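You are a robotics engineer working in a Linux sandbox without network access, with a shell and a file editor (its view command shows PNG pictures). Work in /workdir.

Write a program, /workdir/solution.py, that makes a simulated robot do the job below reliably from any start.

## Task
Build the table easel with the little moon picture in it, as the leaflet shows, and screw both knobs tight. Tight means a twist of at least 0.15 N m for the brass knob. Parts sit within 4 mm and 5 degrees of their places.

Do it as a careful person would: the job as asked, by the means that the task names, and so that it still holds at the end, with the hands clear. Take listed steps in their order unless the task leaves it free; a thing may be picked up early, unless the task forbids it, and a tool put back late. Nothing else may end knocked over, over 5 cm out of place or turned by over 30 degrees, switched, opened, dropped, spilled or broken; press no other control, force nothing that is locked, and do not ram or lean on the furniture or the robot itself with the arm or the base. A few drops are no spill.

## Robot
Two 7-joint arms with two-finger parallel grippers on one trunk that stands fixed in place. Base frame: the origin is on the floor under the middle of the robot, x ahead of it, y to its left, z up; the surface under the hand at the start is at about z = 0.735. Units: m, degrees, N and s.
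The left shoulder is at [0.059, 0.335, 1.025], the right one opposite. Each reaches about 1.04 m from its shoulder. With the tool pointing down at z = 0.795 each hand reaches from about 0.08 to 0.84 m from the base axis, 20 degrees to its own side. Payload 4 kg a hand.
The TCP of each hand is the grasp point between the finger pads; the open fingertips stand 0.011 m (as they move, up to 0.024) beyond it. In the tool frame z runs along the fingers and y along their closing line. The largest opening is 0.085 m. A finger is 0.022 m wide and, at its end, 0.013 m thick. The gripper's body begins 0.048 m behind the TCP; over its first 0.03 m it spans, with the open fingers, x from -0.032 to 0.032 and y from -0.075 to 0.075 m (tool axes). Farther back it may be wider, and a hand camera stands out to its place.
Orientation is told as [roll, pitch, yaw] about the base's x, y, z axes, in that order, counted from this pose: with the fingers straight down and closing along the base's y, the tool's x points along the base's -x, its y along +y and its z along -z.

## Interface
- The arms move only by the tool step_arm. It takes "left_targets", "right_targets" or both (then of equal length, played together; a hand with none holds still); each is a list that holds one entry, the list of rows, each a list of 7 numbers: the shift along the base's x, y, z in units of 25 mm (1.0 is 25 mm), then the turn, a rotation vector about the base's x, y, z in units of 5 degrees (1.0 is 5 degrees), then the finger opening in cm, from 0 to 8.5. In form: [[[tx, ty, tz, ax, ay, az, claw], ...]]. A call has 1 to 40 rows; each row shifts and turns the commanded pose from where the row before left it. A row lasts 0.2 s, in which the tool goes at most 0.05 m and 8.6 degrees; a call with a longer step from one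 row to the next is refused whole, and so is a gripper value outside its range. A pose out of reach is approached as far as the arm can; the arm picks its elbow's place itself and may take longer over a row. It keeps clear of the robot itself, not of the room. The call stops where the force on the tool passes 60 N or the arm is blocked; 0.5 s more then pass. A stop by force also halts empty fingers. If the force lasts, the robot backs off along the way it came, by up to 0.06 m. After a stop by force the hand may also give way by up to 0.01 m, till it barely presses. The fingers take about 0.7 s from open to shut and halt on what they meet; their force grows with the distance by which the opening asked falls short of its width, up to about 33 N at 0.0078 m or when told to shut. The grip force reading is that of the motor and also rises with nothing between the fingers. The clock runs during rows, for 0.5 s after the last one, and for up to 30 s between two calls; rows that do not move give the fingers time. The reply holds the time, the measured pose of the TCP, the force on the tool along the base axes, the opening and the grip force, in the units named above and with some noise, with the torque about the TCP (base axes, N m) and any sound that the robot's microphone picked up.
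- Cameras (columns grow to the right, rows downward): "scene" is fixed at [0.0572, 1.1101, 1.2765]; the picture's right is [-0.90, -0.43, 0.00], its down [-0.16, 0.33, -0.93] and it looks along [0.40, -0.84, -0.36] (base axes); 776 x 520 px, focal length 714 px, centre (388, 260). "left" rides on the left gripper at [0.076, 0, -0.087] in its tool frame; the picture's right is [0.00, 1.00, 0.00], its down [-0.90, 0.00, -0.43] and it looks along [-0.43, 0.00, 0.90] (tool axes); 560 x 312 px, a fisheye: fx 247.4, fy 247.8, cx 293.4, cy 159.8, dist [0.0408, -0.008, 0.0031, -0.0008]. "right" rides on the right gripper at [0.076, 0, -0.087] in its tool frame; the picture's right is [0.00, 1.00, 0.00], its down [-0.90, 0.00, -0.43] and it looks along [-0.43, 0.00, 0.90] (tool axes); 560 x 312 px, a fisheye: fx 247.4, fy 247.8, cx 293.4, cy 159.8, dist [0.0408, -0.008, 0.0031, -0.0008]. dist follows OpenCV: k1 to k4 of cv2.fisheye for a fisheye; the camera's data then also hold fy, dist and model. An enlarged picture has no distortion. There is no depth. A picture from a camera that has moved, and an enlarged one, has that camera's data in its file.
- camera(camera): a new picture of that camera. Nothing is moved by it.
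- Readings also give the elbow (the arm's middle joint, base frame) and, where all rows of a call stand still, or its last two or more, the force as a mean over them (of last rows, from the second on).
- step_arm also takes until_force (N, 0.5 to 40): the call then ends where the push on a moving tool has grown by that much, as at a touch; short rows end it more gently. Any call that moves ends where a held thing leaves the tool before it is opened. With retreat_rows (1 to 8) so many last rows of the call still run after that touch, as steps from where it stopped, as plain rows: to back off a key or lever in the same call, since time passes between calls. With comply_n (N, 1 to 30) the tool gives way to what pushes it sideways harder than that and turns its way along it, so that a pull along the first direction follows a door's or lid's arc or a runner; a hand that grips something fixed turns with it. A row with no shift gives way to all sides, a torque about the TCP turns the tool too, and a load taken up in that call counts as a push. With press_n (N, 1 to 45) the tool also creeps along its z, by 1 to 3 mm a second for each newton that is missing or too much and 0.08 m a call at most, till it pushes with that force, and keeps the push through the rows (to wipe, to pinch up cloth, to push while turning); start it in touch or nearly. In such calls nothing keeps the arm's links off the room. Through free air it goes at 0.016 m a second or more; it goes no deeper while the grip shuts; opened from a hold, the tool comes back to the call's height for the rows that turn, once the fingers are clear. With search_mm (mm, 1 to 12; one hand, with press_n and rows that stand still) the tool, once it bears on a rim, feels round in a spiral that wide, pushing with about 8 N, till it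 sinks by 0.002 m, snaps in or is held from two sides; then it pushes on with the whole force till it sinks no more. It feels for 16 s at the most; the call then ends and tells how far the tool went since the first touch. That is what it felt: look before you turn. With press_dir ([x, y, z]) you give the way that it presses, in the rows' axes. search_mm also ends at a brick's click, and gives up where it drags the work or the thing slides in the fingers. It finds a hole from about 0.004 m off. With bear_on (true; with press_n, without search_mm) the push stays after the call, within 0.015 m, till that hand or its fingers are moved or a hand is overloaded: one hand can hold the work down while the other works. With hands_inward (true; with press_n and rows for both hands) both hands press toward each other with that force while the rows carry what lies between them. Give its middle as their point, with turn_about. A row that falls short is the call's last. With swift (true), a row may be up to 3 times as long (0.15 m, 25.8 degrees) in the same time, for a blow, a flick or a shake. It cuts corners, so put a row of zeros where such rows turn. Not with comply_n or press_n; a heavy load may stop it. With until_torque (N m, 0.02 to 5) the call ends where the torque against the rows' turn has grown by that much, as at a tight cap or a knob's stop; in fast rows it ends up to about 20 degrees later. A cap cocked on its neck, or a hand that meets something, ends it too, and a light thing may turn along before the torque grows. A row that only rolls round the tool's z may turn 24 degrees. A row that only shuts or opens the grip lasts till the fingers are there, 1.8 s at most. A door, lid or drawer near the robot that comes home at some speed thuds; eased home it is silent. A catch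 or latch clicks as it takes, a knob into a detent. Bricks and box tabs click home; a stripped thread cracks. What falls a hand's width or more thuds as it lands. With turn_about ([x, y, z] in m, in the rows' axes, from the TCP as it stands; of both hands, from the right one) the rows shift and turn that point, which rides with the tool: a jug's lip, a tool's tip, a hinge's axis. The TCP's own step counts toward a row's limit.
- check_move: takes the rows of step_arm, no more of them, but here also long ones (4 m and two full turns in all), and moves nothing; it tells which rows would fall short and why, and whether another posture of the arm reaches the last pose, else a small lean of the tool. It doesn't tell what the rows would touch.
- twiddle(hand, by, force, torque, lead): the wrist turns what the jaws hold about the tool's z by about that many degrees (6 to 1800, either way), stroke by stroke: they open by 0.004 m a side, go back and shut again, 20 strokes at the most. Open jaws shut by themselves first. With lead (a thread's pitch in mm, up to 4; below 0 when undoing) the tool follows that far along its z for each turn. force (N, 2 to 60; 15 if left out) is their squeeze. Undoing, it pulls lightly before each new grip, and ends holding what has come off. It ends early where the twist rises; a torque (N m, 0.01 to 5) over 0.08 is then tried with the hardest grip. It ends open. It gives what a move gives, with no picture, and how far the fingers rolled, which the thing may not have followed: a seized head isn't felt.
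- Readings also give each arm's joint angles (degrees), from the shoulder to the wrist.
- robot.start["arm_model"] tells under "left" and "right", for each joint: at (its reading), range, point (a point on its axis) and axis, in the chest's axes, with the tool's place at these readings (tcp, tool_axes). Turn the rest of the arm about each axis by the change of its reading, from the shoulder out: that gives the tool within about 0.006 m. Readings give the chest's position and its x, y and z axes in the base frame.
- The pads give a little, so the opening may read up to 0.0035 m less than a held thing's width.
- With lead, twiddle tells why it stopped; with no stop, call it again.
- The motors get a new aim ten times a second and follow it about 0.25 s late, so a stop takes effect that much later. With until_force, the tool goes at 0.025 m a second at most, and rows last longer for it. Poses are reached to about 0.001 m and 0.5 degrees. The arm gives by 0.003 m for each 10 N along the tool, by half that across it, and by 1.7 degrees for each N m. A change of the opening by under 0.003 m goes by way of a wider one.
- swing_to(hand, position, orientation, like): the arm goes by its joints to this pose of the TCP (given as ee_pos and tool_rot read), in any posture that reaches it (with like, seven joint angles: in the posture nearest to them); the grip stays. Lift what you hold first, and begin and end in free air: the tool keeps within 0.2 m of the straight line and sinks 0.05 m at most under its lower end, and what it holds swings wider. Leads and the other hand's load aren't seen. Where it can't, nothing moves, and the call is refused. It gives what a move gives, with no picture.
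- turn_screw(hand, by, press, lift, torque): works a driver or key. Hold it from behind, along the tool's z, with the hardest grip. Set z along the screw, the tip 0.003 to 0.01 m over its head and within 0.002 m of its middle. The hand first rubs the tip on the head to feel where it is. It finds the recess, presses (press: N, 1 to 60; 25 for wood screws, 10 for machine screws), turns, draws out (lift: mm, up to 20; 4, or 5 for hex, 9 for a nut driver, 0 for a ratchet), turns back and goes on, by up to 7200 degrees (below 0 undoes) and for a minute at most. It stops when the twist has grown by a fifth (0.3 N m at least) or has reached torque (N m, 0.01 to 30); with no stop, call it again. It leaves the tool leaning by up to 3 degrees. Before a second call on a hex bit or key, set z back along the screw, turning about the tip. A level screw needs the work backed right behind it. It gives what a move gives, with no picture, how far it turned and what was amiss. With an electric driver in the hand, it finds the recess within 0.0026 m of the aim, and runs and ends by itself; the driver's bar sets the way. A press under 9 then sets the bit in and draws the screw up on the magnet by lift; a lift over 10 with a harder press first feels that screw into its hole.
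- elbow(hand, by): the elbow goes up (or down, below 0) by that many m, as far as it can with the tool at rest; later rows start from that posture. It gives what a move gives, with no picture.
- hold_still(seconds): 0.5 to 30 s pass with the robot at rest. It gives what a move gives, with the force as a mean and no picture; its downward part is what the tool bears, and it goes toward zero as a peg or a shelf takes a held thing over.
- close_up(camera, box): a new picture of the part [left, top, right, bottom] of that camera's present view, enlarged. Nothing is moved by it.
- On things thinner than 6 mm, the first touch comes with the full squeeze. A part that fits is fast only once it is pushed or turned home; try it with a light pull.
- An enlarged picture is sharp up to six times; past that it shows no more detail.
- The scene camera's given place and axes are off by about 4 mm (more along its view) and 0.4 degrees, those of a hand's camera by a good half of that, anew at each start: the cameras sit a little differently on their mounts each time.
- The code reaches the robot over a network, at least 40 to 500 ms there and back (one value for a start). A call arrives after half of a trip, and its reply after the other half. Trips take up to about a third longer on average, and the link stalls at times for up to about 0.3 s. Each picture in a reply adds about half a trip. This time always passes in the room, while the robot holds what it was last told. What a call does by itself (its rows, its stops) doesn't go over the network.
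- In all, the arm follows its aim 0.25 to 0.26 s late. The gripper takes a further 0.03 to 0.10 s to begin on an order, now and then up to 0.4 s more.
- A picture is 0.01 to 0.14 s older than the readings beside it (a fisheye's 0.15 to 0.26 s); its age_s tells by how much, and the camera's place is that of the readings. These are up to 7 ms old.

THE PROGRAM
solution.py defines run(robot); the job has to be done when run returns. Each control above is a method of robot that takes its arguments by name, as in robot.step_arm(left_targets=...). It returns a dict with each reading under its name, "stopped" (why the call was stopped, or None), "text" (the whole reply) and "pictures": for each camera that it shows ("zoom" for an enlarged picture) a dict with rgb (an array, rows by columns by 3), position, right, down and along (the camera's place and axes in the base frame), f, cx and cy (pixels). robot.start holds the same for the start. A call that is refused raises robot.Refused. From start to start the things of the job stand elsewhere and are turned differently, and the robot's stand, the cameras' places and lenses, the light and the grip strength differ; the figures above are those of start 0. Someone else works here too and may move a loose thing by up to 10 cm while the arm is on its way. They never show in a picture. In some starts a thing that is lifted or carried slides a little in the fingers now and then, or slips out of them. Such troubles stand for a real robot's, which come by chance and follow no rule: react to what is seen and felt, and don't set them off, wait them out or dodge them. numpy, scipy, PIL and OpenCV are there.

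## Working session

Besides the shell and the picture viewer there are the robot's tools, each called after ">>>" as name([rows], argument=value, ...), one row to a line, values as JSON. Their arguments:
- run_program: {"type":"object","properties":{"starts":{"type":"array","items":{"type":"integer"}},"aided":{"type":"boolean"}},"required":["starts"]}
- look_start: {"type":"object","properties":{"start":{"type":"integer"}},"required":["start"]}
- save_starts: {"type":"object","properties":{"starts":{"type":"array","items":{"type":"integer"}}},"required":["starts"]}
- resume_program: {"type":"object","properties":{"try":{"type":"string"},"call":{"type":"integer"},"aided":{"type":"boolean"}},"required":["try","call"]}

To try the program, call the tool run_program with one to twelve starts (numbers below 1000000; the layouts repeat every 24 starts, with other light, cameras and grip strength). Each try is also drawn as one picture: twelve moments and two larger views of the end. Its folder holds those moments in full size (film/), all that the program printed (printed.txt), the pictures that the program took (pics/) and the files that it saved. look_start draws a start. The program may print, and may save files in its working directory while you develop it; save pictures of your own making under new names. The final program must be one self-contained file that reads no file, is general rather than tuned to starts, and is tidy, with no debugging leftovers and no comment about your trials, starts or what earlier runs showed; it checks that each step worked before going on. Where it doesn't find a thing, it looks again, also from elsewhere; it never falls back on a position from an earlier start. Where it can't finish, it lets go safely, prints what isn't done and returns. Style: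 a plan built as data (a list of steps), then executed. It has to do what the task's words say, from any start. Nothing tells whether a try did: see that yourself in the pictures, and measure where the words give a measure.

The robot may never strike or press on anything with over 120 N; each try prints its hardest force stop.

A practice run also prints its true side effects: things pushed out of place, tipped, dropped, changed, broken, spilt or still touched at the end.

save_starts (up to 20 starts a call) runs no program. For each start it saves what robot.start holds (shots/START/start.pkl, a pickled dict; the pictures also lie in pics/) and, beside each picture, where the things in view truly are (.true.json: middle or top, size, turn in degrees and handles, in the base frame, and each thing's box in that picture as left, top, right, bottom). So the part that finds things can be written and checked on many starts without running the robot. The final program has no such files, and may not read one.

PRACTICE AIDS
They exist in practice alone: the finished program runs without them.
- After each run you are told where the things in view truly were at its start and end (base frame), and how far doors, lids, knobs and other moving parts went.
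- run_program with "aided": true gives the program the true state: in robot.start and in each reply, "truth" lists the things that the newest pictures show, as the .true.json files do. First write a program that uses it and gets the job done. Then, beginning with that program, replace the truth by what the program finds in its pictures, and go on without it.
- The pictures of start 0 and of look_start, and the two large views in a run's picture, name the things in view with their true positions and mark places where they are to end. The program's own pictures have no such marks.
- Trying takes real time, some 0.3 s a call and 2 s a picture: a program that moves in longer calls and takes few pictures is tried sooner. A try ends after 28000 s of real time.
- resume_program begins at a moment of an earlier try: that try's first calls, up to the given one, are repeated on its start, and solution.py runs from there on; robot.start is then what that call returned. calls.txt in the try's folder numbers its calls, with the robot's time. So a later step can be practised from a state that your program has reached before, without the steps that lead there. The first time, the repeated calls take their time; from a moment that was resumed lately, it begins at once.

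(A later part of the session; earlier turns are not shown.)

```bash
cd /workdir; cat src/25* src/30*
```

```text
# ---------------------------------------------------------------- vision

ENOUGH_EDGES = 0.55
ON_TABLE = (20, 20, 0.05, 0.02, 0.02, 15)
COARSE = (12, 8, 5, 3, 2, 1)
FINE = (3, 2, 1.2, 0.8)
MOUNT_SPREAD = np.r_[1.7 * MM, 1.7 * MM, 3 * MM, np.radians((0.2, 0.2, 0.2))]


def twist_pose(twist):
    return frame(twist[:3], rodrigues(twist[3:]))


class View:
    """An enlarged picture. `mount` is its camera's error (shift, turn), shared by all its pictures."""

    def __init__(self, picture, mount, blockers):
        axes = np.array([picture['right'], picture['down'], picture['along']]).T
        self.given = frame(picture['position'], Rotation.from_matrix(axes).as_matrix())
        self.mount, self.blockers = mount, blockers
        self.focal, self.centre = picture['f'], np.array([picture['cx'], picture['cy']]) - 0.5
        self.image = cv2.GaussianBlur(picture['rgb'].astype(np.float32), (0, 0), 0.7)
        pixels = self.image[::8, ::8].reshape(-1, 3)
        colourfulness = np.ptp(pixels, axis=1) / (pixels.max(1) + 1)
        dull = (colourfulness <= np.percentile(colourfulness, 50)) & (pixels.max(1) < 245)
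        self.grey = np.median(pixels[dull], axis=0) + 1 if dull.any() else np.full(3, 200.0)

    @property
    def pose(self):
        return self.given @ twist_pose(self.mount)

    def project(self, points):
        local = apply(inverse(self.pose), points)
        return self.focal * local[..., :2] / np.maximum(local[..., 2:], 1e-4) + self.centre

    def pixels_per_mm(self, point):
        return self.focal * MM / max(apply(inverse(self.pose), point)[2], 0.08)

    def shows(self, points, blockers):
        pixels = self.project(points)
        shown = ((pixels > 5) & (pixels < np.array(self.image.shape[1::-1]) - 6)).all(1)
        shown[shown] = ~(self.blockers + blockers).hide(points[shown], self.pose[:3, 3])
        return shown

    def sample(self, pixels):
        """The colours at a two-dimensional array of pixel places."""
        return cv2.remap(self.image, pixels.astype(np.float32), None, cv2.INTER_LINEAR,
                         borderMode=cv2.BORDER_REPLICATE)

    def tint(self, pixels):
        """Hue, saturation and brightness, relative to the grey of the picture."""
        return cv2.split(cv2.cvtColor((self.sample(pixels) / self.grey).astype(np.float32), cv2.COLOR_RGB2HSV))

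    def edges_near(self, pixels, along, window):
        """How far across its direction each edge really is, and how plainly it shows (0 to 1)."""
        steps = np.arange(-window - 2, window + 2.1, 0.5)
        across = pixels[:, None] + (along[:, ::-1] * (-1, 1))[:, None] * steps[:, None]
        profile = sum(self.sample(across + k * along[:, None]) for k in (-1.5, 0, 1.5)) / 3
        slope = np.linalg.norm(profile[:, 2:] - profile[:, :-2], axis=2) / (profile[:, 1:-1].mean(2) + 60)
        before, here, after = slope[:, :-2], slope[:, 1:-1], slope[:, 2:]
        merit = np.sqrt(here) * np.exp(-(steps[2:-2] / window) ** 2) * ((here >= before) & (here > after))
        best = np.arange(len(pixels)), merit.argmax(1)
        finer = (before - after)[best] / ((before + after - 2 * here)[best] - 1e-9) / 4
        plainness = ((here[best] - 0.025) / 0.075).clip(0, 1) * (merit[best] > 0)
        return steps[2:-2][best[1]] + finer.clip(-1, 1), plainness


def match(shape, pose, view, blockers, window):
    """The edges of a thing in one view: points, directions in the picture, misses and weights."""
    points, tangents = shape.outline(apply(inverse(pose), view.pose[:3, 3]))
    points, tangents = apply(pose, points), tangents @ pose[:3, :3].T
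    shown = view.shows(points, blockers)
    points, pixels = points[shown], view.project(points[shown])
    along = unit(view.project(points + 1e-4 * tangents[shown]) - pixels)
    misses, weights = view.edges_near(pixels, along, window) if len(points) else (np.zeros(0),) * 2
    return points, along, misses, weights


def fit(shape, pose, views, blockers, spread=ON_TABLE, pivot=None, windows=COARSE, calibrate=False):
    """Move a pose till the thing's edges lie on those in the views.

    spread (mm and degrees, in the pivot's axes) tells how far it may be off, windows (mm) how far
    to look for an edge in each round. With calibrate, the cameras' mounts are fitted too.
    """
    pivot = frame(apply(pose, shape.middle)) if pivot is None else pivot
    local, twist = inverse(pivot) @ pose, np.zeros(6)
    mounts = list({id(view.mount): view.mount for view in views}.values()) if calibrate else []
    spread = np.r_[np.multiply(spread[:3], MM), np.radians(spread[3:]), np.tile(MOUNT_SPREAD, len(mounts))]
    for window in windows:
        found = []
        for view in views:
            width = max(2.0, window * view.pixels_per_mm(apply(pose, shape.middle)))
            points, along, miss, weight = match(shape, pose, view, blockers, width)
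            camera = view.pose
            seen, across = apply(inverse(camera), points), along[:, ::-1] * (-1, 1)
            rate = view.focal / seen[:, 2:] * np.c_[across, -(across * seen[:, :2]).sum(1) / seen[:, 2]]
            push = rate @ camera[:3, :3].T @ pivot[:3, :3]
            columns = [push, np.cross(apply(inverse(pivot), points), push)]
            columns += [-np.c_[rate, np.cross(seen, rate)] * (view.mount is mount) for mount in mounts]
            found.append((np.hstack(columns), miss, weight, np.full(len(miss), width)))
        rows, misses, weights, widths = map(np.concatenate, zip(*found))
        step, state = np.zeros(len(spread)), np.concatenate([twist, *mounts])
        for scale in (1.0, 0.5, 0.3, 0.2):
            trust = weights / (1 + ((misses - rows @ step) / np.maximum(widths * scale, 0.5)) ** 2)
            step = np.linalg.solve((rows.T * trust) @ rows + np.diag(spread ** -2.0),
                                   (rows.T * trust) @ misses - state / spread ** 2)
        for k, unknown in enumerate([twist, *mounts]):
            unknown += step[6 * k:6 * k + 6]
        pose = pivot @ twist_pose(twist) @ local
    return pose


def support(shape, pose, views, blockers, tolerance=0.6):
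    """How well the views bear out a pose: the weight of the evidence, and the share of edges found."""
    hits, coloured = [], [0.5]
    for view in views:
        width = max(1.2, tolerance * view.pixels_per_mm(apply(pose, shape.middle)))
        _, _, misses, weights = match(shape, pose, view, blockers, 2 * width)
        hits.extend(weights * np.exp(-(misses / width) ** 2 / 2))
        core = apply(pose, shape.core)
        core = core[view.shows(core, blockers)]
        if shape.colour and len(core):
            coloured.extend(shape.colour(*view.tint(view.project(core)[None]))[0])
    found = sum(hits) * min(1.0, 2 * np.mean(coloured))
    return found - 0.45 * len(hits), found / max(len(hits), 25)


def best_fit(shape, guesses, views, blockers, tolerance=0.6, **options):
    """Of several guesses, the fitted pose that the views bear out best, or None."""
    poses = [fit(shape, guess, views, blockers, **options) for guess in guesses]
    rated = [(*support(shape, pose, views, blockers, tolerance), k) for k, pose in enumerate(poses)]
    borne_out = [(evidence, k) for evidence, share, k in rated if share > ENOUGH_EDGES]
    return poses[max(borne_out)[1]] if borne_out else None


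def table_grid(area, cell, height):
    x, y = np.meshgrid(np.arange(*area[0], cell), np.arange(*area[1], cell))
    return np.dstack([x, y, np.full_like(x, TABLE_Z + height)])


def shown_on_grid(view, grid, blockers, every=4):
    coarse = grid[every // 2::every, every // 2::every]
    shown = view.shows(coarse.reshape(-1, 3), blockers).reshape(coarse.shape[:2])
    return cv2.resize(shown.astype(np.float32), grid.shape[1::-1])


def peaks(score, count, apart):
    score = score.copy()
    for _ in range(count):
        _, best, _, (column, row) = cv2.minMaxLoc(score)
        if best > 0.15:
            yield row, column
        cv2.circle(score, (column, row), apart, 0, -1)


def guess_by_outline(shape, rest, views, blockers, area, count=4, cell=0.0025):
    """Poses at which the rim of the thing's top lies on edges in the views."""
    points = apply(rest, shape.edges[:, 0])
    tangents, one, other = (shape.edges[:, k] @ rest[:3, :3].T for k in (1, 2, 3))
    level = tangents.any(1) & (np.abs(tangents[:, 2]) < 0.3) & (np.maximum(one[:, 2], other[:, 2]) > 0.7)
    rim = level & (points[:, 2] > points[level, 2].max() - 0.007)
    middle = (points[rim].max(0) + points[rim].min(0)) / 2
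    grid = table_grid(area, cell, middle[2])
    maps, seen = np.zeros((8, *grid.shape[:2]), np.float32), 0
    for view in views:
        flat, shown = np.log(view.sample(view.project(grid)) + 60), shown_on_grid(view, grid, blockers)
        gx, gy = cv2.Sobel(flat, -1, 1, 0), cv2.Sobel(flat, -1, 0, 1)
        slopes = [np.linalg.norm(gx * np.sin(a) - gy * np.cos(a), axis=2) for a in np.arange(8) * np.pi / 8]
        for k in range(8):
            plain = ((slopes[k] - slopes[k - 4] - 0.15) / 0.6).clip(0, 1).astype(np.float32)
            maps[k] += shown * cv2.GaussianBlur(cv2.dilate(plain, None), (0, 0), 0.8)
        seen = seen + shown
    pad, (rows, columns) = int(0.1 / cell), grid.shape[:2]
    maps = np.pad(maps / np.maximum(seen, 1), ((0, 0), (pad, pad), (pad, pad)))
    yaws, scores = np.arange(0, 360, 5), []
    for yaw in yaws:
        offsets = np.round(apply(spin(Z, yaw), points[rim] - middle) / cell).astype(int) + pad
        ways = np.round((heading(tangents[rim].T) + yaw) / 22.5).astype(int) % 8
        scores.append(sum(maps[k, j:j + rows, i:i + columns] for (i, j, _), k in zip(offsets, ways)) / len(ways))
    best = yaws[np.argmax(scores, axis=0)]
    return [on_table(*grid[at][:2], best[at] + flip) @ shift(*-middle[:2]) @ rest
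            for at in peaks(np.max(scores, axis=0), count, int(0.015 / cell)) for flip in (0, 180)]


def guess_by_colour(shape, rest, views, blockers, area, count=4, cell=0.0025):
    """Poses at which a small round thing lies on a spot of its colour."""
    middle = apply(rest, shape.middle)
    grid = table_grid(area, cell, middle[2])
    shown = [shown_on_grid(view, grid, blockers) for view in views]
    spots = sum(s * shape.colour(*view.tint(view.project(grid))) for s, view in zip(shown, views))
    spots = spots / np.maximum(sum(shown), 1)
    score = cv2.GaussianBlur(spots, (0, 0), 0.006 / cell) - cv2.GaussianBlur(spots, (0, 0), 0.02 / cell)
    return [on_table(*grid[at][:2], turn) @ shift(2 * MM) @ shift(*-middle[:2]) @ rest
            for at in peaks(score, count, int(0.02 / cell)) for turn in (0, 120, 240)]


def search(shape, views, blockers, area, tolerance=0.6):
    """The pose of a thing that rests somewhere on the table, or None."""
    guess, windows = (guess_by_colour, (4, 3, 2, 1)) if shape is KNOB else (guess_by_outline, COARSE)
    top, where = shape.top
    guesses = [pose @ inverse(where) for pose in guess(top, shape.rest @ where, views, blockers, area)]
    guesses = [pose for pose in guesses if shape.boxes.at(pose).gap(blockers) > -6 * MM]
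    return best_fit(shape, guesses, views, blockers, tolerance, windows=windows)


def clutter(views, known, area, cell=0.005, coarse=4):
    """Columns that hold all the colourful things on the table which are not among the known ones."""
    grid = table_grid(area, cell, 0)
    heights, verdicts = np.zeros(grid.shape[:2], np.float32), []
    for view in views:
        hue, saturation, brightness = view.tint(view.project(grid))
        colourful = (saturation > 0.25) & (brightness > 0.5) & ((hue < 185) | (hue > 260))
        colourful = cv2.dilate(cv2.erode(colourful.astype(np.float32), np.ones((2, 2))), None)
        verdicts.append((2 * colourful - 1) * (shown_on_grid(view, grid, known.grown(0.008), 1) > 0.5))
    standing = np.ones(grid.shape[:2], bool)
    for height in np.arange(0.01, 0.14, 0.01):
        votes = []
        for view, verdict in zip(views, verdicts):
            eye = view.pose[:3, 3]
            behind = eye + (grid - eye) * (eye[2] - TABLE_Z) / (eye[2] - TABLE_Z - height)
            places = (behind - grid[0, 0])[..., :2] / cell
            votes.append(cv2.remap(verdict, places.astype(np.float32), None, cv2.INTER_NEAREST))
        filled = (np.min(votes, axis=0) >= 0) & (np.sum(votes, axis=0) >= 2)
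        heights[filled & standing] = height + 0.01
        standing &= cv2.dilate(filled.astype(np.uint8), np.ones((5, 5))) > 0
    tops = cv2.dilate(heights, np.ones((coarse, coarse)), anchor=(0, 0))[::coarse, ::coarse]
    middles = grid[::coarse, ::coarse][tops > 0] + (coarse - 1) * cell / 2 * (X + Y)
    return Boxes([frame(middle) for middle in middles],
                 [(coarse * cell / 2, coarse * cell / 2, top) for top in tops[tops > 0]])


# ---------------------------------------------------------------- arms

DOWN = frame(axes=np.diag([-1.0, 1.0, -1.0]))
HAND_CAMERA = frame((0.076, 0, -0.087), np.array([Y, unit(np.array([-0.9026, 0, -0.4306])),
                                                  unit(np.array([-0.4306, 0, 0.9026]))]).T)
SIGHT_LINE = 11.5
OPEN = 0.085
WRIST_BACK = 0.31
UPPER_ARM, FOREARM = 0.421, 0.314
ARM_REACH = 0.727
MOST_DROOP, LEAST_DROOP = 28, 12
GIVE = np.array([0.15, 0.15, 0.3]) * MM
EASY_JOINTS = np.array([(-100, 100), (-35, 90), (-100, 100), (4, 136), (-145, 145), (18, 114), (-168, 168)])
HAND_BODY = Boxes.spans((-31, 31, -42, 42, -100, -47), (-20, 20, -74, 74, -96, -31),
                        (-37, 37, -37, 37, -240, -100), (-44, 44, -44, 44, -355, -240),
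                        (-53, -28, -15, 15, -121, -82), (30, 78, -48, 48, -169, -139))
CAMERA_BODY = Boxes.spans((62, 101, -15, 15, -116, -81), (30, 70, -8, 8, -126, -100))


def fingertip(width):
    """How far the fingertips stand beyond the TCP at this opening."""
    return np.interp(width, (0, 0.014, 0.028, 0.043, 0.06, 0.075, 0.085),
                     (0.024, 0.0239, 0.0231, 0.0215, 0.0185, 0.0145, 0.011))


def finger_boxes(width):
    half, tip = width / 2 / MM, fingertip(width) / MM
    return Boxes.join(Boxes.spans((-11, 11, side * half, side * (half + 13), tip - 39, tip),
                                  (-14, 14, side * (half + 1), side * (half + 31), tip - 54, tip - 39),
                                  (-19, 19, side * min(half, 20), side * (half + 14), -60, tip - 50))
                      for side in (-1, 1))


def hand_boxes(width):
    return (HAND_BODY + CAMERA_BODY).grown(2 * MM) + finger_boxes(width)


def viewpoint(target, away, azimuth, lean, yaw):
    """The tool's pose at which its camera looks at a point, leaning from straight down toward an azimuth."""
    sight = spin(Z, azimuth) @ spin(Y, -lean) @ spin(Z, yaw - azimuth)
    axes = (sight @ spin(Y, SIGHT_LINE) @ DOWN)[:3, :3]
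    return frame(target + away * sight[:3, 2] - axes @ HAND_CAMERA[:3, 3], axes)


def swing_twist(pose):
    """Split a tool's orientation into its lean from straight down and its turn about itself."""
    axis = cross(-Z, pose[:3, 2])
    swing = unit(axis) * np.arctan2(np.linalg.norm(axis), -pose[2, 2])
    return swing, heading(-rodrigues(-swing) @ pose[:3, 0])


def glide(start, end, long_way=False, step=0.04, angle=8.0):
    """The poses, one row apart, of a straight move; the hand may turn the long way round."""
    (swing0, twist0), (swing1, twist1) = swing_twist(start), swing_twist(end)
    twist = wrap(twist1 - twist0)
    if long_way:
        twist -= np.copysign(360.0, twist)

    def pose_at(t):
        axes = rodrigues(swing0 + t * (swing1 - swing0)) @ (spin(Z, twist0 + t * twist) @ DOWN)[:3, :3]
        return frame(start[:3, 3] + t * (end[:3, 3] - start[:3, 3]), axes)

    rate = max(angle_between(pose_at(t), pose_at(t + 0.02)) for t in (0.0, 0.49, 0.98)) / 0.02
    count = int(np.ceil(max(distance(start, end) / step, rate / angle, 1)))
    return [pose_at(k / count) for k in range(1, count + 1)]


class Arm:
    """One arm: its readings, and a model that tells how it will follow a path."""

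    def __init__(self, name, start):
        self.name = name
        self.side = 1 if name == 'left' else -1
        model = start['arm_model'][name]
        chest = frame(start['chest position'], np.array(start['chest axes']).T)
        self.zero = np.array(model['at'])
        self.limits = np.array(model['range']) + (2, -2)
        self.points = apply(chest, model['point'])
        self.axes = unit(np.array(model['axis']) @ chest[:3, :3].T)
        self.tool = chest @ frame(model['tcp'], Rotation.from_matrix(np.array(model['tool_axes']).T).as_matrix())
        self.screws = np.zeros((7, 4, 4))
        self.screws[:, :3, :3] = cross(np.eye(3), self.axes[:, None])
        self.screws[:, :3, 3] = cross(self.points, self.axes)
        self.shoulder = self.points[1]
        self.claw, self.mount, self.park, self.posture = OPEN, np.zeros(6), None, None
        self.read(start)
        self.aim, self.samples = self.pose, 1

    def read(self, reply):
        axes = Rotation.from_euler('xyz', reply[f'{self.name}_tool_rot'], degrees=True).as_matrix()
        self.pose = frame(reply[f'{self.name}_ee_pos'], axes) @ DOWN
        self.joints = np.array(reply[f'{self.name}_joint angles'], float)
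        self.width = reply[f'{self.name}_gripper_width']
        self.force = np.array(reply[f'{self.name}_ft_force'], float)
        self.torque = np.array(reply[f'{self.name}_wrist_torque'], float)

    def arrived(self, aim):
        """Keep track of the commanded pose, around which the tool comes to rest a little at random."""
        load = self.force @ self.pose[:3, :3] * (np.linalg.norm(self.force) > 2.5)
        unloaded = self.pose @ shift(*-GIVE * load)
        if aim is None or distance(aim, unloaded) > 3 * MM or angle_between(aim, unloaded) > 1.5:
            self.aim, self.samples = unloaded, 1
        else:
            self.samples = min(self.samples + 1, 4)
            turn = rotation_vector(unloaded @ inverse(aim)) * (angle_between(aim, self.aim) > 0.01)
            self.aim = frame(aim[:3, 3] + (unloaded - aim)[:3, 3] / self.samples,
                             rodrigues(turn / self.samples) @ aim[:3, :3])

    def forward(self, joints):
        """The tool's pose, and each joint's axis and place."""
        angles = np.radians(joints - self.zero)[:, None, None]
        turns = np.eye(4) + np.sin(angles) * self.screws + (1 - np.cos(angles)) * (self.screws @ self.screws)
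        chain = np.array(list(itertools.accumulate(turns, np.matmul)))
        axes, points = ((chain[:, :3, :3] @ part[..., None])[..., 0] for part in (self.axes, self.points))
        return chain[-1] @ self.tool, axes, points + chain[:, :3, 3]

    def step(self, joints, goal, spare=0.0):
        """The least change of the joints that takes the tool to a pose nearby, plus a swing of the elbow."""
        for share in (0.5, 1.0, 1.0):
            pose, axes, points = self.forward(joints)
            error = np.r_[goal[:3, 3] - pose[:3, 3], cv2.Rodrigues(goal[:3, :3] @ pose[:3, :3].T)[0].ravel()]
            jacobian = np.hstack([cross(axes, pose[:3, 3] - points), axes]).T
            joints = joints + spare + np.degrees(np.linalg.solve(jacobian @ jacobian.T + 1e-4 * np.eye(6),
                                                                 error * share) @ jacobian)
            spare = 0.0
        return joints

    def droop(self, joints):
        """How far the elbow is turned from its highest place about the line from shoulder to wrist."""
        points = self.forward(joints)[2]
        along, elbow = unit(points[5] - self.shoulder), points[3] - self.shoulder
        level = unit(cross(along, Z))
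        return abs(heading((elbow @ cross(level, along), elbow @ level)))

    def lifted(self, joints):
        """The joint angles after the elbow has been raised with the tool at rest."""
        goal = self.forward(joints)[0]
        for _ in range(20):
            _, axes, points = self.forward(joints)
            spare = 8 * np.linalg.svd(np.hstack([cross(axes, goal[:3, 3] - points), axes]).T)[2][-1]
            joints = self.step(joints, goal, min(spare, -spare, key=lambda way: self.droop(joints + way)))
            if self.droop(joints) < LEAST_DROOP + 3:
                break
        return joints

    def follow(self, joints, path, limits=EASY_JOINTS):
        """The joint angles along a path, or None where the arm would not get through it within the limits."""
        track = []
        for goal in path:
            before, joints = joints, self.step(joints, goal)
            if self.slack(goal) < 0 or np.abs(joints - before).max() > 35:
                return None
            if self.droop(joints) > MOST_DROOP:
                joints = self.lifted(joints)
            if ((joints < np.minimum(limits[:, 0], before)) | (joints > np.maximum(limits[:, 1], before))).any():
                return None
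            track.append(joints)
        return track

    def bends(self, pose):
        """The sizes of the last four joint angles at a pose within reach, with the elbow at its highest."""
        tool = pose[:3, 2]
        reach = pose[:3, 3] - WRIST_BACK * tool - self.shoulder
        length, level = np.linalg.norm(reach), unit(cross(Z, reach))
        at_elbow = np.arccos(np.clip((length ** 2 - UPPER_ARM ** 2 - FOREARM ** 2) / (2 * UPPER_ARM * FOREARM), -1, 1))
        at_wrist = np.arctan2(UPPER_ARM * np.sin(at_elbow), FOREARM + UPPER_ARM * np.cos(at_elbow))
        forearm = rodrigues(level * at_wrist) @ reach / length
        hinge = unit(cross(forearm, tool))
        return np.abs([np.degrees(at_elbow), heading((hinge @ level, -tool @ level)),
                       np.degrees(np.arccos(np.clip(forearm @ tool, -1, 1))),
                       heading((-hinge @ pose[:3, 1], -hinge @ pose[:3, 0]))])

    def strain(self, pose):
        """A cost for poses near the ends of the joints' ranges or of the reach; infinite beyond them."""
        slack = self.slack(pose)
        if slack < 0.004:
            return np.inf
        bends = self.bends(pose)
        spare = np.minimum(bends - EASY_JOINTS[3:, 0], EASY_JOINTS[3:, 1] - bends)
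        if spare.min() < 2:
            return np.inf
        return 0.004 / (slack + 0.01) + (1.5 / (spare[1:] + 3)).sum() + 0.15 * (1 + pose[2, 2])

    def slack(self, pose):
        """How much farther from the shoulder the wrist could go than it is at this pose."""
        return ARM_REACH - np.linalg.norm(pose[:3, 3] - WRIST_BACK * pose[:3, 2] - self.shoulder)

    def within_reach(self, pose):
        """The pose, drawn toward the shoulder if it is out of reach."""
        inward = unit((self.shoulder - pose[:3, 3] + WRIST_BACK * pose[:3, 2]) * (1, 1, 0))
        return shift(*inward * 1.5 * max(0.0, 0.01 - self.slack(pose))) @ pose

    def link_boxes(self, joints):
        points = self.forward(joints)[2]
        poses, halves = [], []
        for a, b in ((points[1], points[3]), (points[3], points[5])):
            along = unit(b - a)
            across = unit(cross(along, Z + 0.01 * X))
            poses.append(frame((a + b) / 2, np.array([across, cross(along, across), along]).T))
            halves.append((0.046, 0.046, np.linalg.norm(b - a) / 2 + 0.04))
        return Boxes(poses, halves)

    def boxes(self):
        return hand_boxes(self.width).at(self.pose) + self.link_boxes(self.joints)

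    def rows(self, path):
        """The rows of step_arm that lead from the commanded pose along a path."""
        rows = []
        for before, after in zip([self.aim, *path], path):
            move = (after[:3, 3] - before[:3, 3]) / 0.025
            turn = np.degrees(rotation_vector(after @ inverse(before))) / 5
            rows.append([float(v) for v in (*move, *turn, self.claw * 100)])
        return rows
```

```bash
cd /workdir; cat src/40* src/50*
```

```text
# ---------------------------------------------------------------- the workplace

WIDE = [143, 0, 443, 200]
MARGIN = 0.012


class Part:
    """A part of the job. Its pose is kept relative to what carries it: a hand, a part, or nothing."""

    def __init__(self, shape, pose, carrier=None):
        self.shape, self.place, self.origin, self.lost = shape, None, None, False
        self.put(pose, carrier)

    def put(self, pose, carrier):
        self.carrier, self.local = carrier, inverse(carrier.pose) @ pose if carrier else pose

    @property
    def pose(self):
        return self.carrier.pose @ self.local if self.carrier else self.local

    @pose.setter
    def pose(self, pose):
        self.put(pose, self.carrier)

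    @property
    def middle(self):
        return apply(self.pose, self.shape.middle)

    def boxes(self):
        return self.shape.boxes.at(self.pose)

    def rides(self, thing):
        return thing in (self, self.carrier) or (isinstance(self.carrier, Part) and self.carrier.rides(thing))


class Workplace:
    """The robot, and what it knows of the table and the parts."""

    def __init__(self, robot):
        self.robot = robot
        self.arms = [Arm(name, robot.start) for name in ('left', 'right')]
        self.parts, self.views, self.flaws, self.gripped, self.holder_home = [], [], [], {}, None
        self.edge, self.leaflet, self.room = None, Boxes(), Boxes.spans((130, 1000, -900, 900, 0, 900))

    # What is where.

    def all(self, shape):
        return [part for part in self.parts if part.shape is shape]

    def one(self, shape):
        return self.all(shape)[0]

    def loose(self):
        """The parts that lie about on the table and could be set aside."""
        return [part for part in self.parts if part.carrier is None and part.shape not in (BASE, PICTURE)]

    @contextmanager
    def without(self, parts):
        """Plan as if these parts were not there."""
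        everything = self.parts
        self.parts = [part for part in everything if not any(map(part.rides, parts))]
        try:
            yield
        finally:
            self.parts = everything

    def held(self, arm):
        return next((part for part in self.parts if part.carrier is arm), None)

    def arm_at(self, y):
        return self.arms[0 if y >= 0 else 1]

    def other(self, arm):
        return self.arms[arm is self.arms[0]]

    def solids(self, *without):
        """The boxes of the parts, but for the given things and all that they carry."""
        return Boxes.join(part.boxes() for part in self.parts if not any(map(part.rides, without)))

    def load(self, thing):
        """The boxes of all the parts that move with a hand or a part, in its own frame."""
        return Boxes.join(part.boxes() for part in self.parts if part.rides(thing)).at(inverse(thing.pose))

    def obstacles(self, arm, *without):
        return self.room + self.other(arm).boxes() + self.solids(arm, *without)

    def mounted(self, part):
        return [other for other in self.parts if other.carrier is part and other.place is not None]

    def whole(self, part):
        """The shape of a part with all that is mounted on it."""
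        return part.shape.carrying((other.shape, other.local) for other in self.mounted(part))

    def screens(self, part):
        """What may hide a part from a camera."""
        return Boxes.join(other.shape.inner.at(other.pose) for other in self.parts
                          if other not in (part, *self.mounted(part)) and not other.lost) + self.leaflet

    @property
    def area(self):
        return (self.edge - 0.01, self.edge + 0.44), (-0.66, 0.66)

    # Moving.

    def order(self, mover, control, aim=None, **arguments):
        """Call a control that moves an arm, take in the readings and notice what has left the fingers."""
        try:
            reply = getattr(self.robot, control)(**arguments)
        except self.robot.Refused as refusal:
            raise Trouble(f'the robot refused: {refusal}') from refusal
        for arm in self.arms:
            arm.read(reply)
        mover.arrived(None if reply['stopped'] else aim)
        for arm, width in list(self.gripped.items()):
            if arm.width < max(width - 3.5 * MM, width / 2):
                part = self.let_go(arm)
                part.lost = True
                raise Trouble(f'the {part.shape.name} slipped out of the fingers')
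        return reply

    def let_go(self, arm, carrier=None):
        part = self.held(arm)
        part.put(part.pose, carrier)
        self.gripped.pop(arm, None)
        return part

    def drive(self, arm, path, rest=1, **options):
        """Follow a path; returns why the arm was stopped, if it was."""
        path = path + path[-1:] * rest
        for leg in (path[k:k + 40] for k in range(0, len(path), 40)):
            aim = None if {'press_n', 'comply_n'} & set(options) else leg[-1]
            reply = self.order(arm, 'step_arm', aim, **{f'{arm.name}_targets': [arm.rows(leg)]}, **options)
            if reply['stopped']:
                return reply['stopped']
        return None

    def set_claw(self, arm, opening):
        if abs(opening - arm.claw) > 3 * MM:
            arm.claw = opening
            self.drive(arm, [arm.aim], rest=0)

    def settle(self, arm, goal, pace=0.015):
        """Go straight to a pose nearby, and again if the tool has come to rest too far from it."""
        for _ in range(4):
            if self.drive(arm, glide(arm.aim, goal, step=pace, angle=4)):
                raise Trouble(f'the {arm.name} arm was stopped')
            if distance(arm.pose, goal) < 1.2 * MM and angle_between(arm.pose, goal) < 0.45:
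                break

    def feel(self, arm, goal, force, pace=0.005, **options):
        """Shift toward a pose, without turning, till the push grows by `force`; returns the way that is left."""
        start, end = arm.aim[:3, 3], goal[:3, 3]
        path = np.linspace(start, end, 2 + int(np.linalg.norm(end - start) / pace))[1:]
        stopped = self.drive(arm, [frame(point, arm.aim[:3, :3]) for point in path], rest=0, until_force=force, **options)
        return (end - arm.pose[:3, 3]) @ unit(end - start) if stopped else 0.0

    def go(self, arm, goal):
        """Go to a pose by a clear way."""
        moving = hand_boxes(arm.width) + self.load(arm)
        obstacles = self.obstacles(arm)
        found = route(arm, arm.aim, arm.joints, goal, moving, obstacles) or detour(arm, goal, moving, obstacles)
        if found is None:
            raise Trouble(f'the {arm.name} arm has no clear way')
        self.travel(arm, found[0])

    def travel(self, arm, path):
        """Follow a free path, raising the elbow wherever it has sunk."""
        while path:
            droops = map(arm.droop, itertools.accumulate(path, arm.step, initial=arm.joints))
            count = next((k for k, droop in enumerate(droops) if k and droop > MOST_DROOP), None)
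            leg, path = path[:count], path[count or len(path):]
            if self.drive(arm, leg) or distance(arm.pose, leg[-1]) > 0.012:
                raise Trouble(f'the {arm.name} arm did not get through')
            if count:
                self.order(arm, 'elbow', arm.aim, hand=arm.name, by=0.4)

    def park(self, arm):
        """Bring an empty hand to its place over the table, in the arm's usual posture."""
        if distance(arm.pose, arm.park) > 0.01 or angle_between(arm.pose, arm.park) > 3:
            self.go(arm, arm.park)
        self.set_claw(arm, OPEN)
        if arm.posture is None:
            arm.posture = arm.joints
        if np.abs(arm.joints - arm.posture).max() > 30:
            turn = Rotation.from_matrix((arm.park @ DOWN)[:3, :3]).as_euler('xyz', degrees=True)
            self.order(arm, 'swing_to', hand=arm.name, position=arm.park[:3, 3].tolist(), orientation=turn.tolist(),
                       like=arm.posture.tolist())

    # Seeing.

    def picture(self, arm, subjects=()):
        """An enlarged picture of these parts, or a wide one."""
        box = WIDE
        if subjects:
            lens = self.robot.start['pictures'][arm.name]
            rays = unit(apply(inverse(arm.pose @ HAND_CAMERA), self.corners(subjects)))
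            pixels = lens['f'] * unit(rays[:, :2]) * np.arccos(rays[:, 2:]) + (lens['cx'], lens['cy'])
            middle = ((pixels.max(0) + pixels.min(0)) / 2).clip((190, 45), (400, 265))
            half = (np.ptp(pixels, axis=0) / 2).clip(45, 150)
            box = np.r_[middle - half, middle + half].clip(0, (560, 312, 560, 312)).astype(int).tolist()
        own, other = (HAND_BODY + finger_boxes(arm.width)).at(arm.pose), self.other(arm)
        blockers = own + (HAND_BODY + CAMERA_BODY + finger_boxes(other.width)).at(other.pose)
        zoom = self.robot.close_up(camera=arm.name, box=box)['pictures']['zoom']
        return View(zoom, arm.mount, blockers + other.link_boxes(other.joints))

    def corners(self, parts):
        return Boxes.join(self.whole(part).boxes.at(part.pose) for part in parts).grown(0.012).corners().reshape(-1, 3)

    def aim(self, arm, subjects, away, leans, merit=lambda sight: 0.0, like=None, keep_off=Boxes(), aside=-0.1):
        """Bring a camera to where it sees the parts well, if there is such a place; `merit` rates a line of sight."""
        corners = self.corners(subjects)
        target, like = (corners.max(0) + corners.min(0)) / 2, arm.pose if like is None else like
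        shapes = [(self.whole(part), part.pose, self.screens(part) + self.other(arm).boxes()) for part in subjects]
        obstacles, options = self.obstacles(arm) + keep_off, []
        for lean, azimuth in itertools.product(leans, range(0, 360, 20)):
            eye = (viewpoint(target, away, azimuth, lean, 0) @ HAND_CAMERA)[:3, 3]
            seen = [1 - screen.hide(apply(pose, shape.outline(apply(inverse(pose), eye))[0]), eye).mean()
                    for shape, pose, screen in shapes]
            worth = seen[0] + np.mean(seen) + merit(unit(target - eye))
            for yaw, more in itertools.product(range(0, 360, 30), (0, 0.07)):
                pose = viewpoint(target, away + more, azimuth, lean, yaw)
                if arm.side * (apply(pose, -WRIST_BACK * Z) - target)[1] > aside:
                    options.append((angle_between(pose, like) / 400 + arm.strain(pose) + 5 * more - worth, pose))
        hand = hand_boxes(OPEN)
        clear = (pose for cost, pose in sorted(options, key=lambda option: option[0])
                 if cost < np.inf and hand.at(pose).gap(obstacles) > 0.025)
        found = first(route(arm, arm.aim, arm.joints, pose, hand, obstacles) for pose in itertools.islice(clear, 60))
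        if found:
            self.set_claw(arm, OPEN)
            self.travel(arm, found[0])

    def refit(self, part, views, spread=ON_TABLE, pivot=None, nudges=(np.eye(4),), windows=COARSE):
        """Correct a part's pose from the views; False if it is not about where it was thought to be."""
        pivot = frame(part.middle) if pivot is None else pivot
        guesses = [pivot @ nudge @ inverse(pivot) @ part.pose for nudge in nudges]
        pose = best_fit(self.whole(part), guesses, views, self.screens(part), 1.5 if self.mounted(part) else 0.8,
                        spread=spread, pivot=pivot, windows=windows)
        if pose is not None:
            part.pose = pose
        return pose is not None


# ---------------------------------------------------------------- planning

def rehearse(arm, joints, path, moving, obstacles, margin, limits=EASY_JOINTS):
    """The joint angles at the end of a path, or None if the arm would not get through it clear."""
    if any(moving.at(pose).gap(obstacles, 0.02) < margin for pose in path):
        return None
    track = arm.follow(joints, path, limits)
    if track is None or any(arm.link_boxes(step).gap(obstacles, 0.02) < 0.005 for step in track[::-2]):
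        return None
    return track[-1]


def margin_between(start, goal, moving, obstacles):
    """The clearance to keep on the way: the usual one, unless one end of the way has less."""
    return min(MARGIN, *(moving.at(pose).gap(obstacles) - MM for pose in (start, goal)))


def route(arm, start, joints, goal, moving, obstacles):
    """A plain, clear path from one pose to another, with the joint angles at its end, or None."""
    def raised(pose, height):
        return arm.within_reach(shift(z=max(0.0, height - pose[2, 3])) @ pose)

    def upright(pose):
        return arm.within_reach(frame(pose[:3, 3], (spin(Z, swing_twist(pose)[1]) @ DOWN)[:3, :3]))

    if moving.at(goal).gap(obstacles) < 0 or arm.slack(goal) < 0:
        return None
    margin, top = margin_between(start, goal, moving, obstacles), max(start[2, 3], goal[2, 3])
    ways = [[goal]] + [[raised(start, top + more), raised(goal, top + more), goal] for more in (0, 0.022, 0.06, 0.12)]
    for height in (max(top + 0.05, 0.95), 1.1):
        up, over = raised(start, height), raised(goal, height)
        ways.append([up, upright(up), upright(over), over, goal])
    for long_way, way in itertools.product((False, True), ways):
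        path = []
        for a, b in zip([start, *way], way):
            if distance(a, b) > MM or angle_between(a, b) > 0.5 or b is goal:
                path += path[-1:] + glide(a, b, long_way and abs(wrap(swing_twist(a)[1] - swing_twist(b)[1])) > 1)
        end = rehearse(arm, joints, path, moving, obstacles, margin)
        if end is not None:
            return path, end
    return None


def detour(arm, goal, moving, obstacles, tries=500):
    """A clear path by way of random poses, using the joints' whole range; or None."""
    if moving.at(goal).gap(obstacles) < 0 or arm.slack(goal) < 0:
        return None
    dice, margin = np.random.default_rng(0), margin_between(arm.aim, goal, moving, obstacles)
    reached = [([arm.aim], arm.joints)]
    for _ in range(tries):
        path, joints = reached[int(len(reached) * dice.random() ** 2)]
        swing, twist = swing_twist(path[-1])
        axes = rodrigues(swing * dice.random() ** 0.5) @ (spin(Z, twist + dice.normal(0, 50)) @ DOWN)[:3, :3]
        around = (path[-1] if dice.random() < 0.7 else goal)[:3, 3]
        leg = glide(path[-1], frame(around + dice.normal((0, 0.02 * arm.side, 0.06), 0.06), axes))
        joints = rehearse(arm, joints, leg, moving, obstacles, margin, arm.limits)
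        if joints is not None:
            reached.append((path + leg + leg[-1:], joints))
            for long_way in (False, True):
                rest = glide(leg[-1], goal, long_way)
                end = rehearse(arm, joints, rest, moving, obstacles, margin, arm.limits)
                if end is not None:
                    return reached[-1][0][1:] + rest, end
    return None
# ---------------------------------------------------------------- grips and carrying

Grip = namedtuple('Grip', 'pose width cost')
Move = namedtuple('Move', 'arm part grip rise target way place')
STAND_OFF = shift(z=-0.06)
LIFT = 0.012


def pinches(floor, width, spots, turns, leans, low=0.002):
    """Grips in a part's frame. The fingertips end `low` over a floor frame, around a spot (x, y, cost) of it.

    At turn 0 they close along the floor's y, with the camera toward -x; a lean above 0 raises the camera.
    """
    grips = []
    for (x, y, cost), turn, (rank, lean) in itertools.product(spots, turns, enumerate(leans)):
        tip = shift(-np.clip(lean * 0.0003, -0.007, 0.007), 0, low + 0.011 * abs(np.sin(np.radians(lean))))
        pose = floor @ shift(x, y) @ spin(Z, turn) @ tip @ spin(Y, lean) @ DOWN @ shift(z=-fingertip(width))
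        grips.append(Grip(pose, width, cost + 0.1 * rank))
    return grips


BOTH_WAYS, ALL_ROUND = (0, 180), range(0, 360, 30)
MIDDLE = [(0, -0.0075, 0), (0.02, -0.0075, 0.2), (-0.02, -0.0075, 0.2)]
ALONG_MAST = [(0.1, 0, 0), (0.085, 0, 0.15), (0.12, 0, 0.15), (0.14, 0, 0.4), (0.07, 0, 0.5)]
MOUNTING_GRIPS = {
    MAST: pinches(inverse(MAST.rest), 0.014, ALONG_MAST, [180], (-25, -12, 0, 10))
    + pinches(inverse(MAST.rest), 0.014, ALONG_MAST, [0], (25, 12, 0, 40, -10)),
    LEDGE: pinches(shift(z=PLATE), 0.005, [(0, -0.0265, 0)], BOTH_WAYS, (0,), low=0.0006),
    PICTURE: pinches(shift(z=0.086), 0.015, [(0, 0, 0), (0.02, 0, 0.2), (-0.02, 0, 0.2)], BOTH_WAYS, (0, 15, -15)),
    BAR: pinches(np.eye(4), 0.043, MIDDLE, BOTH_WAYS, (0, 15, -15, 30, -30)),
    KNOB: pinches(np.eye(4), 0.0255, [(0, 0, 0)], ALL_ROUND, (0,)),
}
SHIFTING_GRIPS = {
    BASE: pinches(SEAT @ shift(z=-0.027), 0.034, [(0, 0, 0)], BOTH_WAYS, (0, 20, -20)),
    MAST: pinches(inverse(MAST.rest), 0.014, [(0.085, 0, 0), (0.05, 0, 0.3), (0.12, 0, 0.3), (0.02, 0, 0.6)],
                  BOTH_WAYS, (0, 25, -25)),
    LEDGE: pinches(np.eye(4), 0.043, MIDDLE, BOTH_WAYS, (0, 25, -25)),
    HOLDER: (pinches(np.eye(4), 0.08, [(0, -0.029, 0)], [-90], (50, 60))
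             + pinches(np.eye(4), 0.08, [(0, -0.029, 0.1)], [90], (-30, -22, -38))),
    BAR: MOUNTING_GRIPS[BAR],
    KNOB: pinches(np.eye(4), 0.0255, [(0, 0, 0)], ALL_ROUND, (0, 20, -20, 35, -35, 50)),
}


def picking(part_pose, grip, rise):
    pick = part_pose @ grip.pose
    return [pick @ STAND_OFF, pick, shift(*rise) @ pick]


def placing(target, grip, way):
    put = target @ grip.pose
    return [target @ shift(*offset) @ grip.pose for offset in way] + [put, put @ STAND_OFF]


def room_to_open(arm, grip, poses, obstacles):
    """How wide the fingers have room to open at all of these poses; 0 if there is no room or no reach."""
    if all(arm.strain(pose) < np.inf for pose in poses):
        for opening in (min(OPEN, grip.width + 0.018), min(OPEN, grip.width + 0.008)):
            hand = hand_boxes(opening) + finger_boxes(grip.width)
            if all(hand.at(pose).gap(obstacles, 0.01) > 0.4 * MM for pose in poses):
                return opening
    return 0


def holds(work, part, grips, rise):
    """The ways to take hold of a part where it lies, each as (cost, arm, grip, rise)."""
    load, found = work.load(part), []
    for arm in work.arms:
        obstacles = work.obstacles(arm, part)
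        for grip in grips:
            picks = picking(part.pose, grip, rise)
            opening = room_to_open(arm, grip, picks, obstacles)
            if opening and hand_boxes(opening).at(grip.pose).gap(load) > 0:
                cost = (grip.cost + 0.3 * (opening < min(OPEN, grip.width + 0.01)) + max(map(arm.strain, picks))
                        + distance(arm.pose, picks[1]) + angle_between(arm.pose, picks[1]) / 900)
                found.append((cost, arm, grip, rise))
    return found


def choose_move(work, part, ways_to_hold, targets, way, place=None):
    """The easiest way to carry a part to one of the targets, rehearsed from end to end, or None."""
    obstacles, options = {arm: work.obstacles(arm, part) for arm in work.arms}, []
    for (cost, arm, grip, rise), target in itertools.product(ways_to_hold, targets):
        cost += max(map(arm.strain, placing(target, grip, way))) + angle_between(part.pose, target) / 400
        if cost < np.inf:
            options.append((cost, Move(arm, part, grip, rise, target, way, place)))
    roomy = (move for _, move in sorted(options, key=lambda option: option[0])
             if room_to_open(move.arm, move.grip, placing(move.target, move.grip, way), obstacles[move.arm]))
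    return first(move for move in itertools.islice(roomy, 16)
                 if rehearse_move(move, work.load(part), obstacles[move.arm]))


def rehearse_move(move, load, obstacles):
    arm, hand = move.arm, hand_boxes(move.grip.width)
    picks, puts = picking(move.part.pose, move.grip, move.rise), placing(move.target, move.grip, move.way)

    def straight(joints, poses):
        path = [pose for a, b in zip(poses, poses[1:]) for pose in glide(a, b)]
        return rehearse(arm, joints, path, hand, obstacles, 0)

    found = route(arm, arm.pose, arm.joints, picks[0], hand_boxes(OPEN), obstacles + load.at(move.part.pose))
    joints = found and straight(found[1], picks)
    laden = hand + load.at(inverse(move.grip.pose))
    found = joints is not None and route(arm, picks[-1], joints, puts[0], laden, obstacles)
    return bool(found) and straight(found[1], puts) is not None


def free_sites(work, part, turns):
    """Poses on the table where a part would stand clear of everything; near, roomy ones in easy reach first."""
    load, others = work.load(part), work.solids(part) + work.room.at(shift(z=-0.02))
    if work.holder_home is not None and part.shape is not HOLDER:
        others += HOLDER.boxes.at(work.holder_home)
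    here, options, taken = part.middle * (1, 1, 0) + TABLE_Z * Z, [], []
    spots = table_grid(((work.edge + 0.03, work.edge + 0.32), (-0.4, 0.45)), 0.02, 0).reshape(-1, 3)
    for spot, (rank, turn) in itertools.product(spots, enumerate(turns)):
        pose = frame(spot) @ spin(Z, turn) @ frame(-here) @ part.pose
        gap = load.at(pose).gap(others, 0.06)
        if gap > 0.007 and load.at(pose).corners()[..., 0].min() > work.edge + 0.012:
            slack = work.arm_at(spot[1]).slack(frame(spot + 0.12 * Z) @ DOWN)
            cost = np.linalg.norm(spot - here) + 0.02 * rank - 1.5 * gap + 4 * max(0.0, 0.03 - slack)
            options.append((cost, pose))
    for _, pose in sorted(options, key=lambda option: option[0]):
        if all(distance(pose, other) > 0.025 or angle_between(pose, other) > 10 for other in (part.pose, *taken)):
            taken.append(pose)
            yield pose


def choose_carry(work, part, site, ways_to_hold=None):
    """A move that stands a loose part at a site on the table, or None."""
    ways_to_hold = ways_to_hold or holds(work, part, SHIFTING_GRIPS[part.shape], LIFT * Z)
    return choose_move(work, part, ways_to_hold, [site], [LIFT * site[2, :3]])


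def choose_shift(work, part, suits, turns=None):
    """A move that stands a loose part at some free site where `suits()` holds, or None."""
    def suitable(site):
        origin, part.pose = part.pose, site
        verdict, part.pose = suits(), origin
        return verdict

    turns = turns or {KNOB: [0], HOLDER: [0, 15, -15]}.get(part.shape, [0, 45, -45, 90, -90, 180])
    ways_to_hold = holds(work, part, SHIFTING_GRIPS[part.shape], LIFT * Z)
    sites = filter(suitable, itertools.islice(free_sites(work, part, turns), 100)) if ways_to_hold else ()
    return first(choose_carry(work, part, site, ways_to_hold) for site in itertools.islice(sites, 12))


def choose_clearing(work, subject, choose):
    """A move that sets aside a part which keeps `choose` from finding a move for the subject, or None."""
    bystanders = sorted((part for part in work.loose() if not subject.rides(part)),
                        key=lambda part: part.boxes().gap(subject.boxes(), 0.3) + 0.2 * (part.shape is HOLDER))
    for count in range(1, len(bystanders) + 1):
        with work.without(bystanders[:count]):
            wanted = choose()
        if wanted:
            poses = picking(wanted.part.pose, wanted.grip, wanted.rise) + placing(wanted.target, wanted.grip, wanted.way)
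            needed = Boxes.join(hand_boxes(OPEN).at(pose) for pose in poses) + work.load(wanted.part).at(wanted.target)
            in_the_way = sorted(bystanders[:count], key=lambda part: part.boxes().gap(needed, 0.3))
            return first(choose_shift(work, part, lambda: part.boxes().gap(needed) > 0.025) for part in in_the_way)
    return None


def check_loose(work, part, views, spread):
    """Fit a part that is about to be gripped; it counts as lost if it is not about where it was."""
    if part.shape is PICTURE:
        seen = work.refit(part, views, (6, 6, 0.3, 3, 0.1, 4), part.pose, windows=COARSE[1:])
    else:
        seen = work.refit(part, views, spread, windows=COARSE[2:])
    if not seen:
        part.lost = True
        raise Trouble(f'the {part.shape.name} is no longer where it was')


def pick_up(work, move):
    """Look at the part from near by, grip it and lift it."""
    arm, part, grip = move.arm, move.part, move.grip
    riders = [other for other in work.parts if other.rides(part)]
    work.aim(arm, riders, 0.26, (10, 25, 40), like=part.pose @ grip.pose)
    check_loose(work, part, [work.picture(arm, riders)], (6, 6, 0.05, 0.02, 0.02, 4))
    work.go(arm, part.pose @ grip.pose @ STAND_OFF)
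    check_loose(work, part, [work.picture(arm, [part])], (1.5, 1.5, 0.05, 0.02, 0.02, 0.7))
    if part.shape is HOLDER and work.holder_home is None:
        work.holder_home = part.pose
    pick = part.pose @ grip.pose
    opening = room_to_open(arm, grip, [pick], work.obstacles(arm, part))
    if not opening:
        raise Trouble(f'there is no room to grip the {part.shape.name}')
    work.set_claw(arm, opening)
    work.settle(arm, pick @ shift(z=-0.035))
    blocked = work.feel(arm, pick, 6) > 3 * MM
    if not blocked:
        work.set_claw(arm, 0.0)
    if blocked or not 0.6 * grip.width < arm.width < grip.width + 2 * MM:
        work.set_claw(arm, opening)
        work.settle(arm, arm.pose @ STAND_OFF)
        part.lost = True
        raise Trouble(f'the fingers did not close on the {part.shape.name}')
    miss = (inverse(arm.pose) @ pick)[:3, 3] * (1, 0, 1)
    part.origin = part.pose, part.carrier, grip
    part.put(arm.pose @ frame(miss) @ inverse(grip.pose), arm)
    work.gripped[arm] = arm.width
    work.drive(arm, glide(arm.aim, shift(*move.rise) @ arm.aim, step=0.012), rest=0)


def release(work, arm, grip, carrier=None):
    """Ease off, open the fingers and draw the hand back."""
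    opening = room_to_open(arm, grip, [arm.pose], work.obstacles(arm)) or min(OPEN, grip.width + 0.008)
    work.let_go(arm, carrier)
    work.drive(arm, [arm.pose], rest=0)
    work.set_claw(arm, opening)
    work.drive(arm, glide(arm.aim, arm.aim @ STAND_OFF, step=0.015))


def set_down(work, arm, grip, site, height=LIFT, carrier=None):
    """Stand the held part at a site, coming from so high above it."""
    part = work.held(arm)
    put = site @ inverse(part.local)
    work.go(arm, shift(z=height) @ put)
    if not work.feel(arm, shift(z=0.005) @ put, 3):
        work.feel(arm, shift(z=-0.003) @ put, 2, pace=0.001)
    release(work, arm, grip, carrier)
    part.pose = site


def carry(work, move):
    pick_up(work, move)
    set_down(work, move.arm, move.grip, move.target)
```

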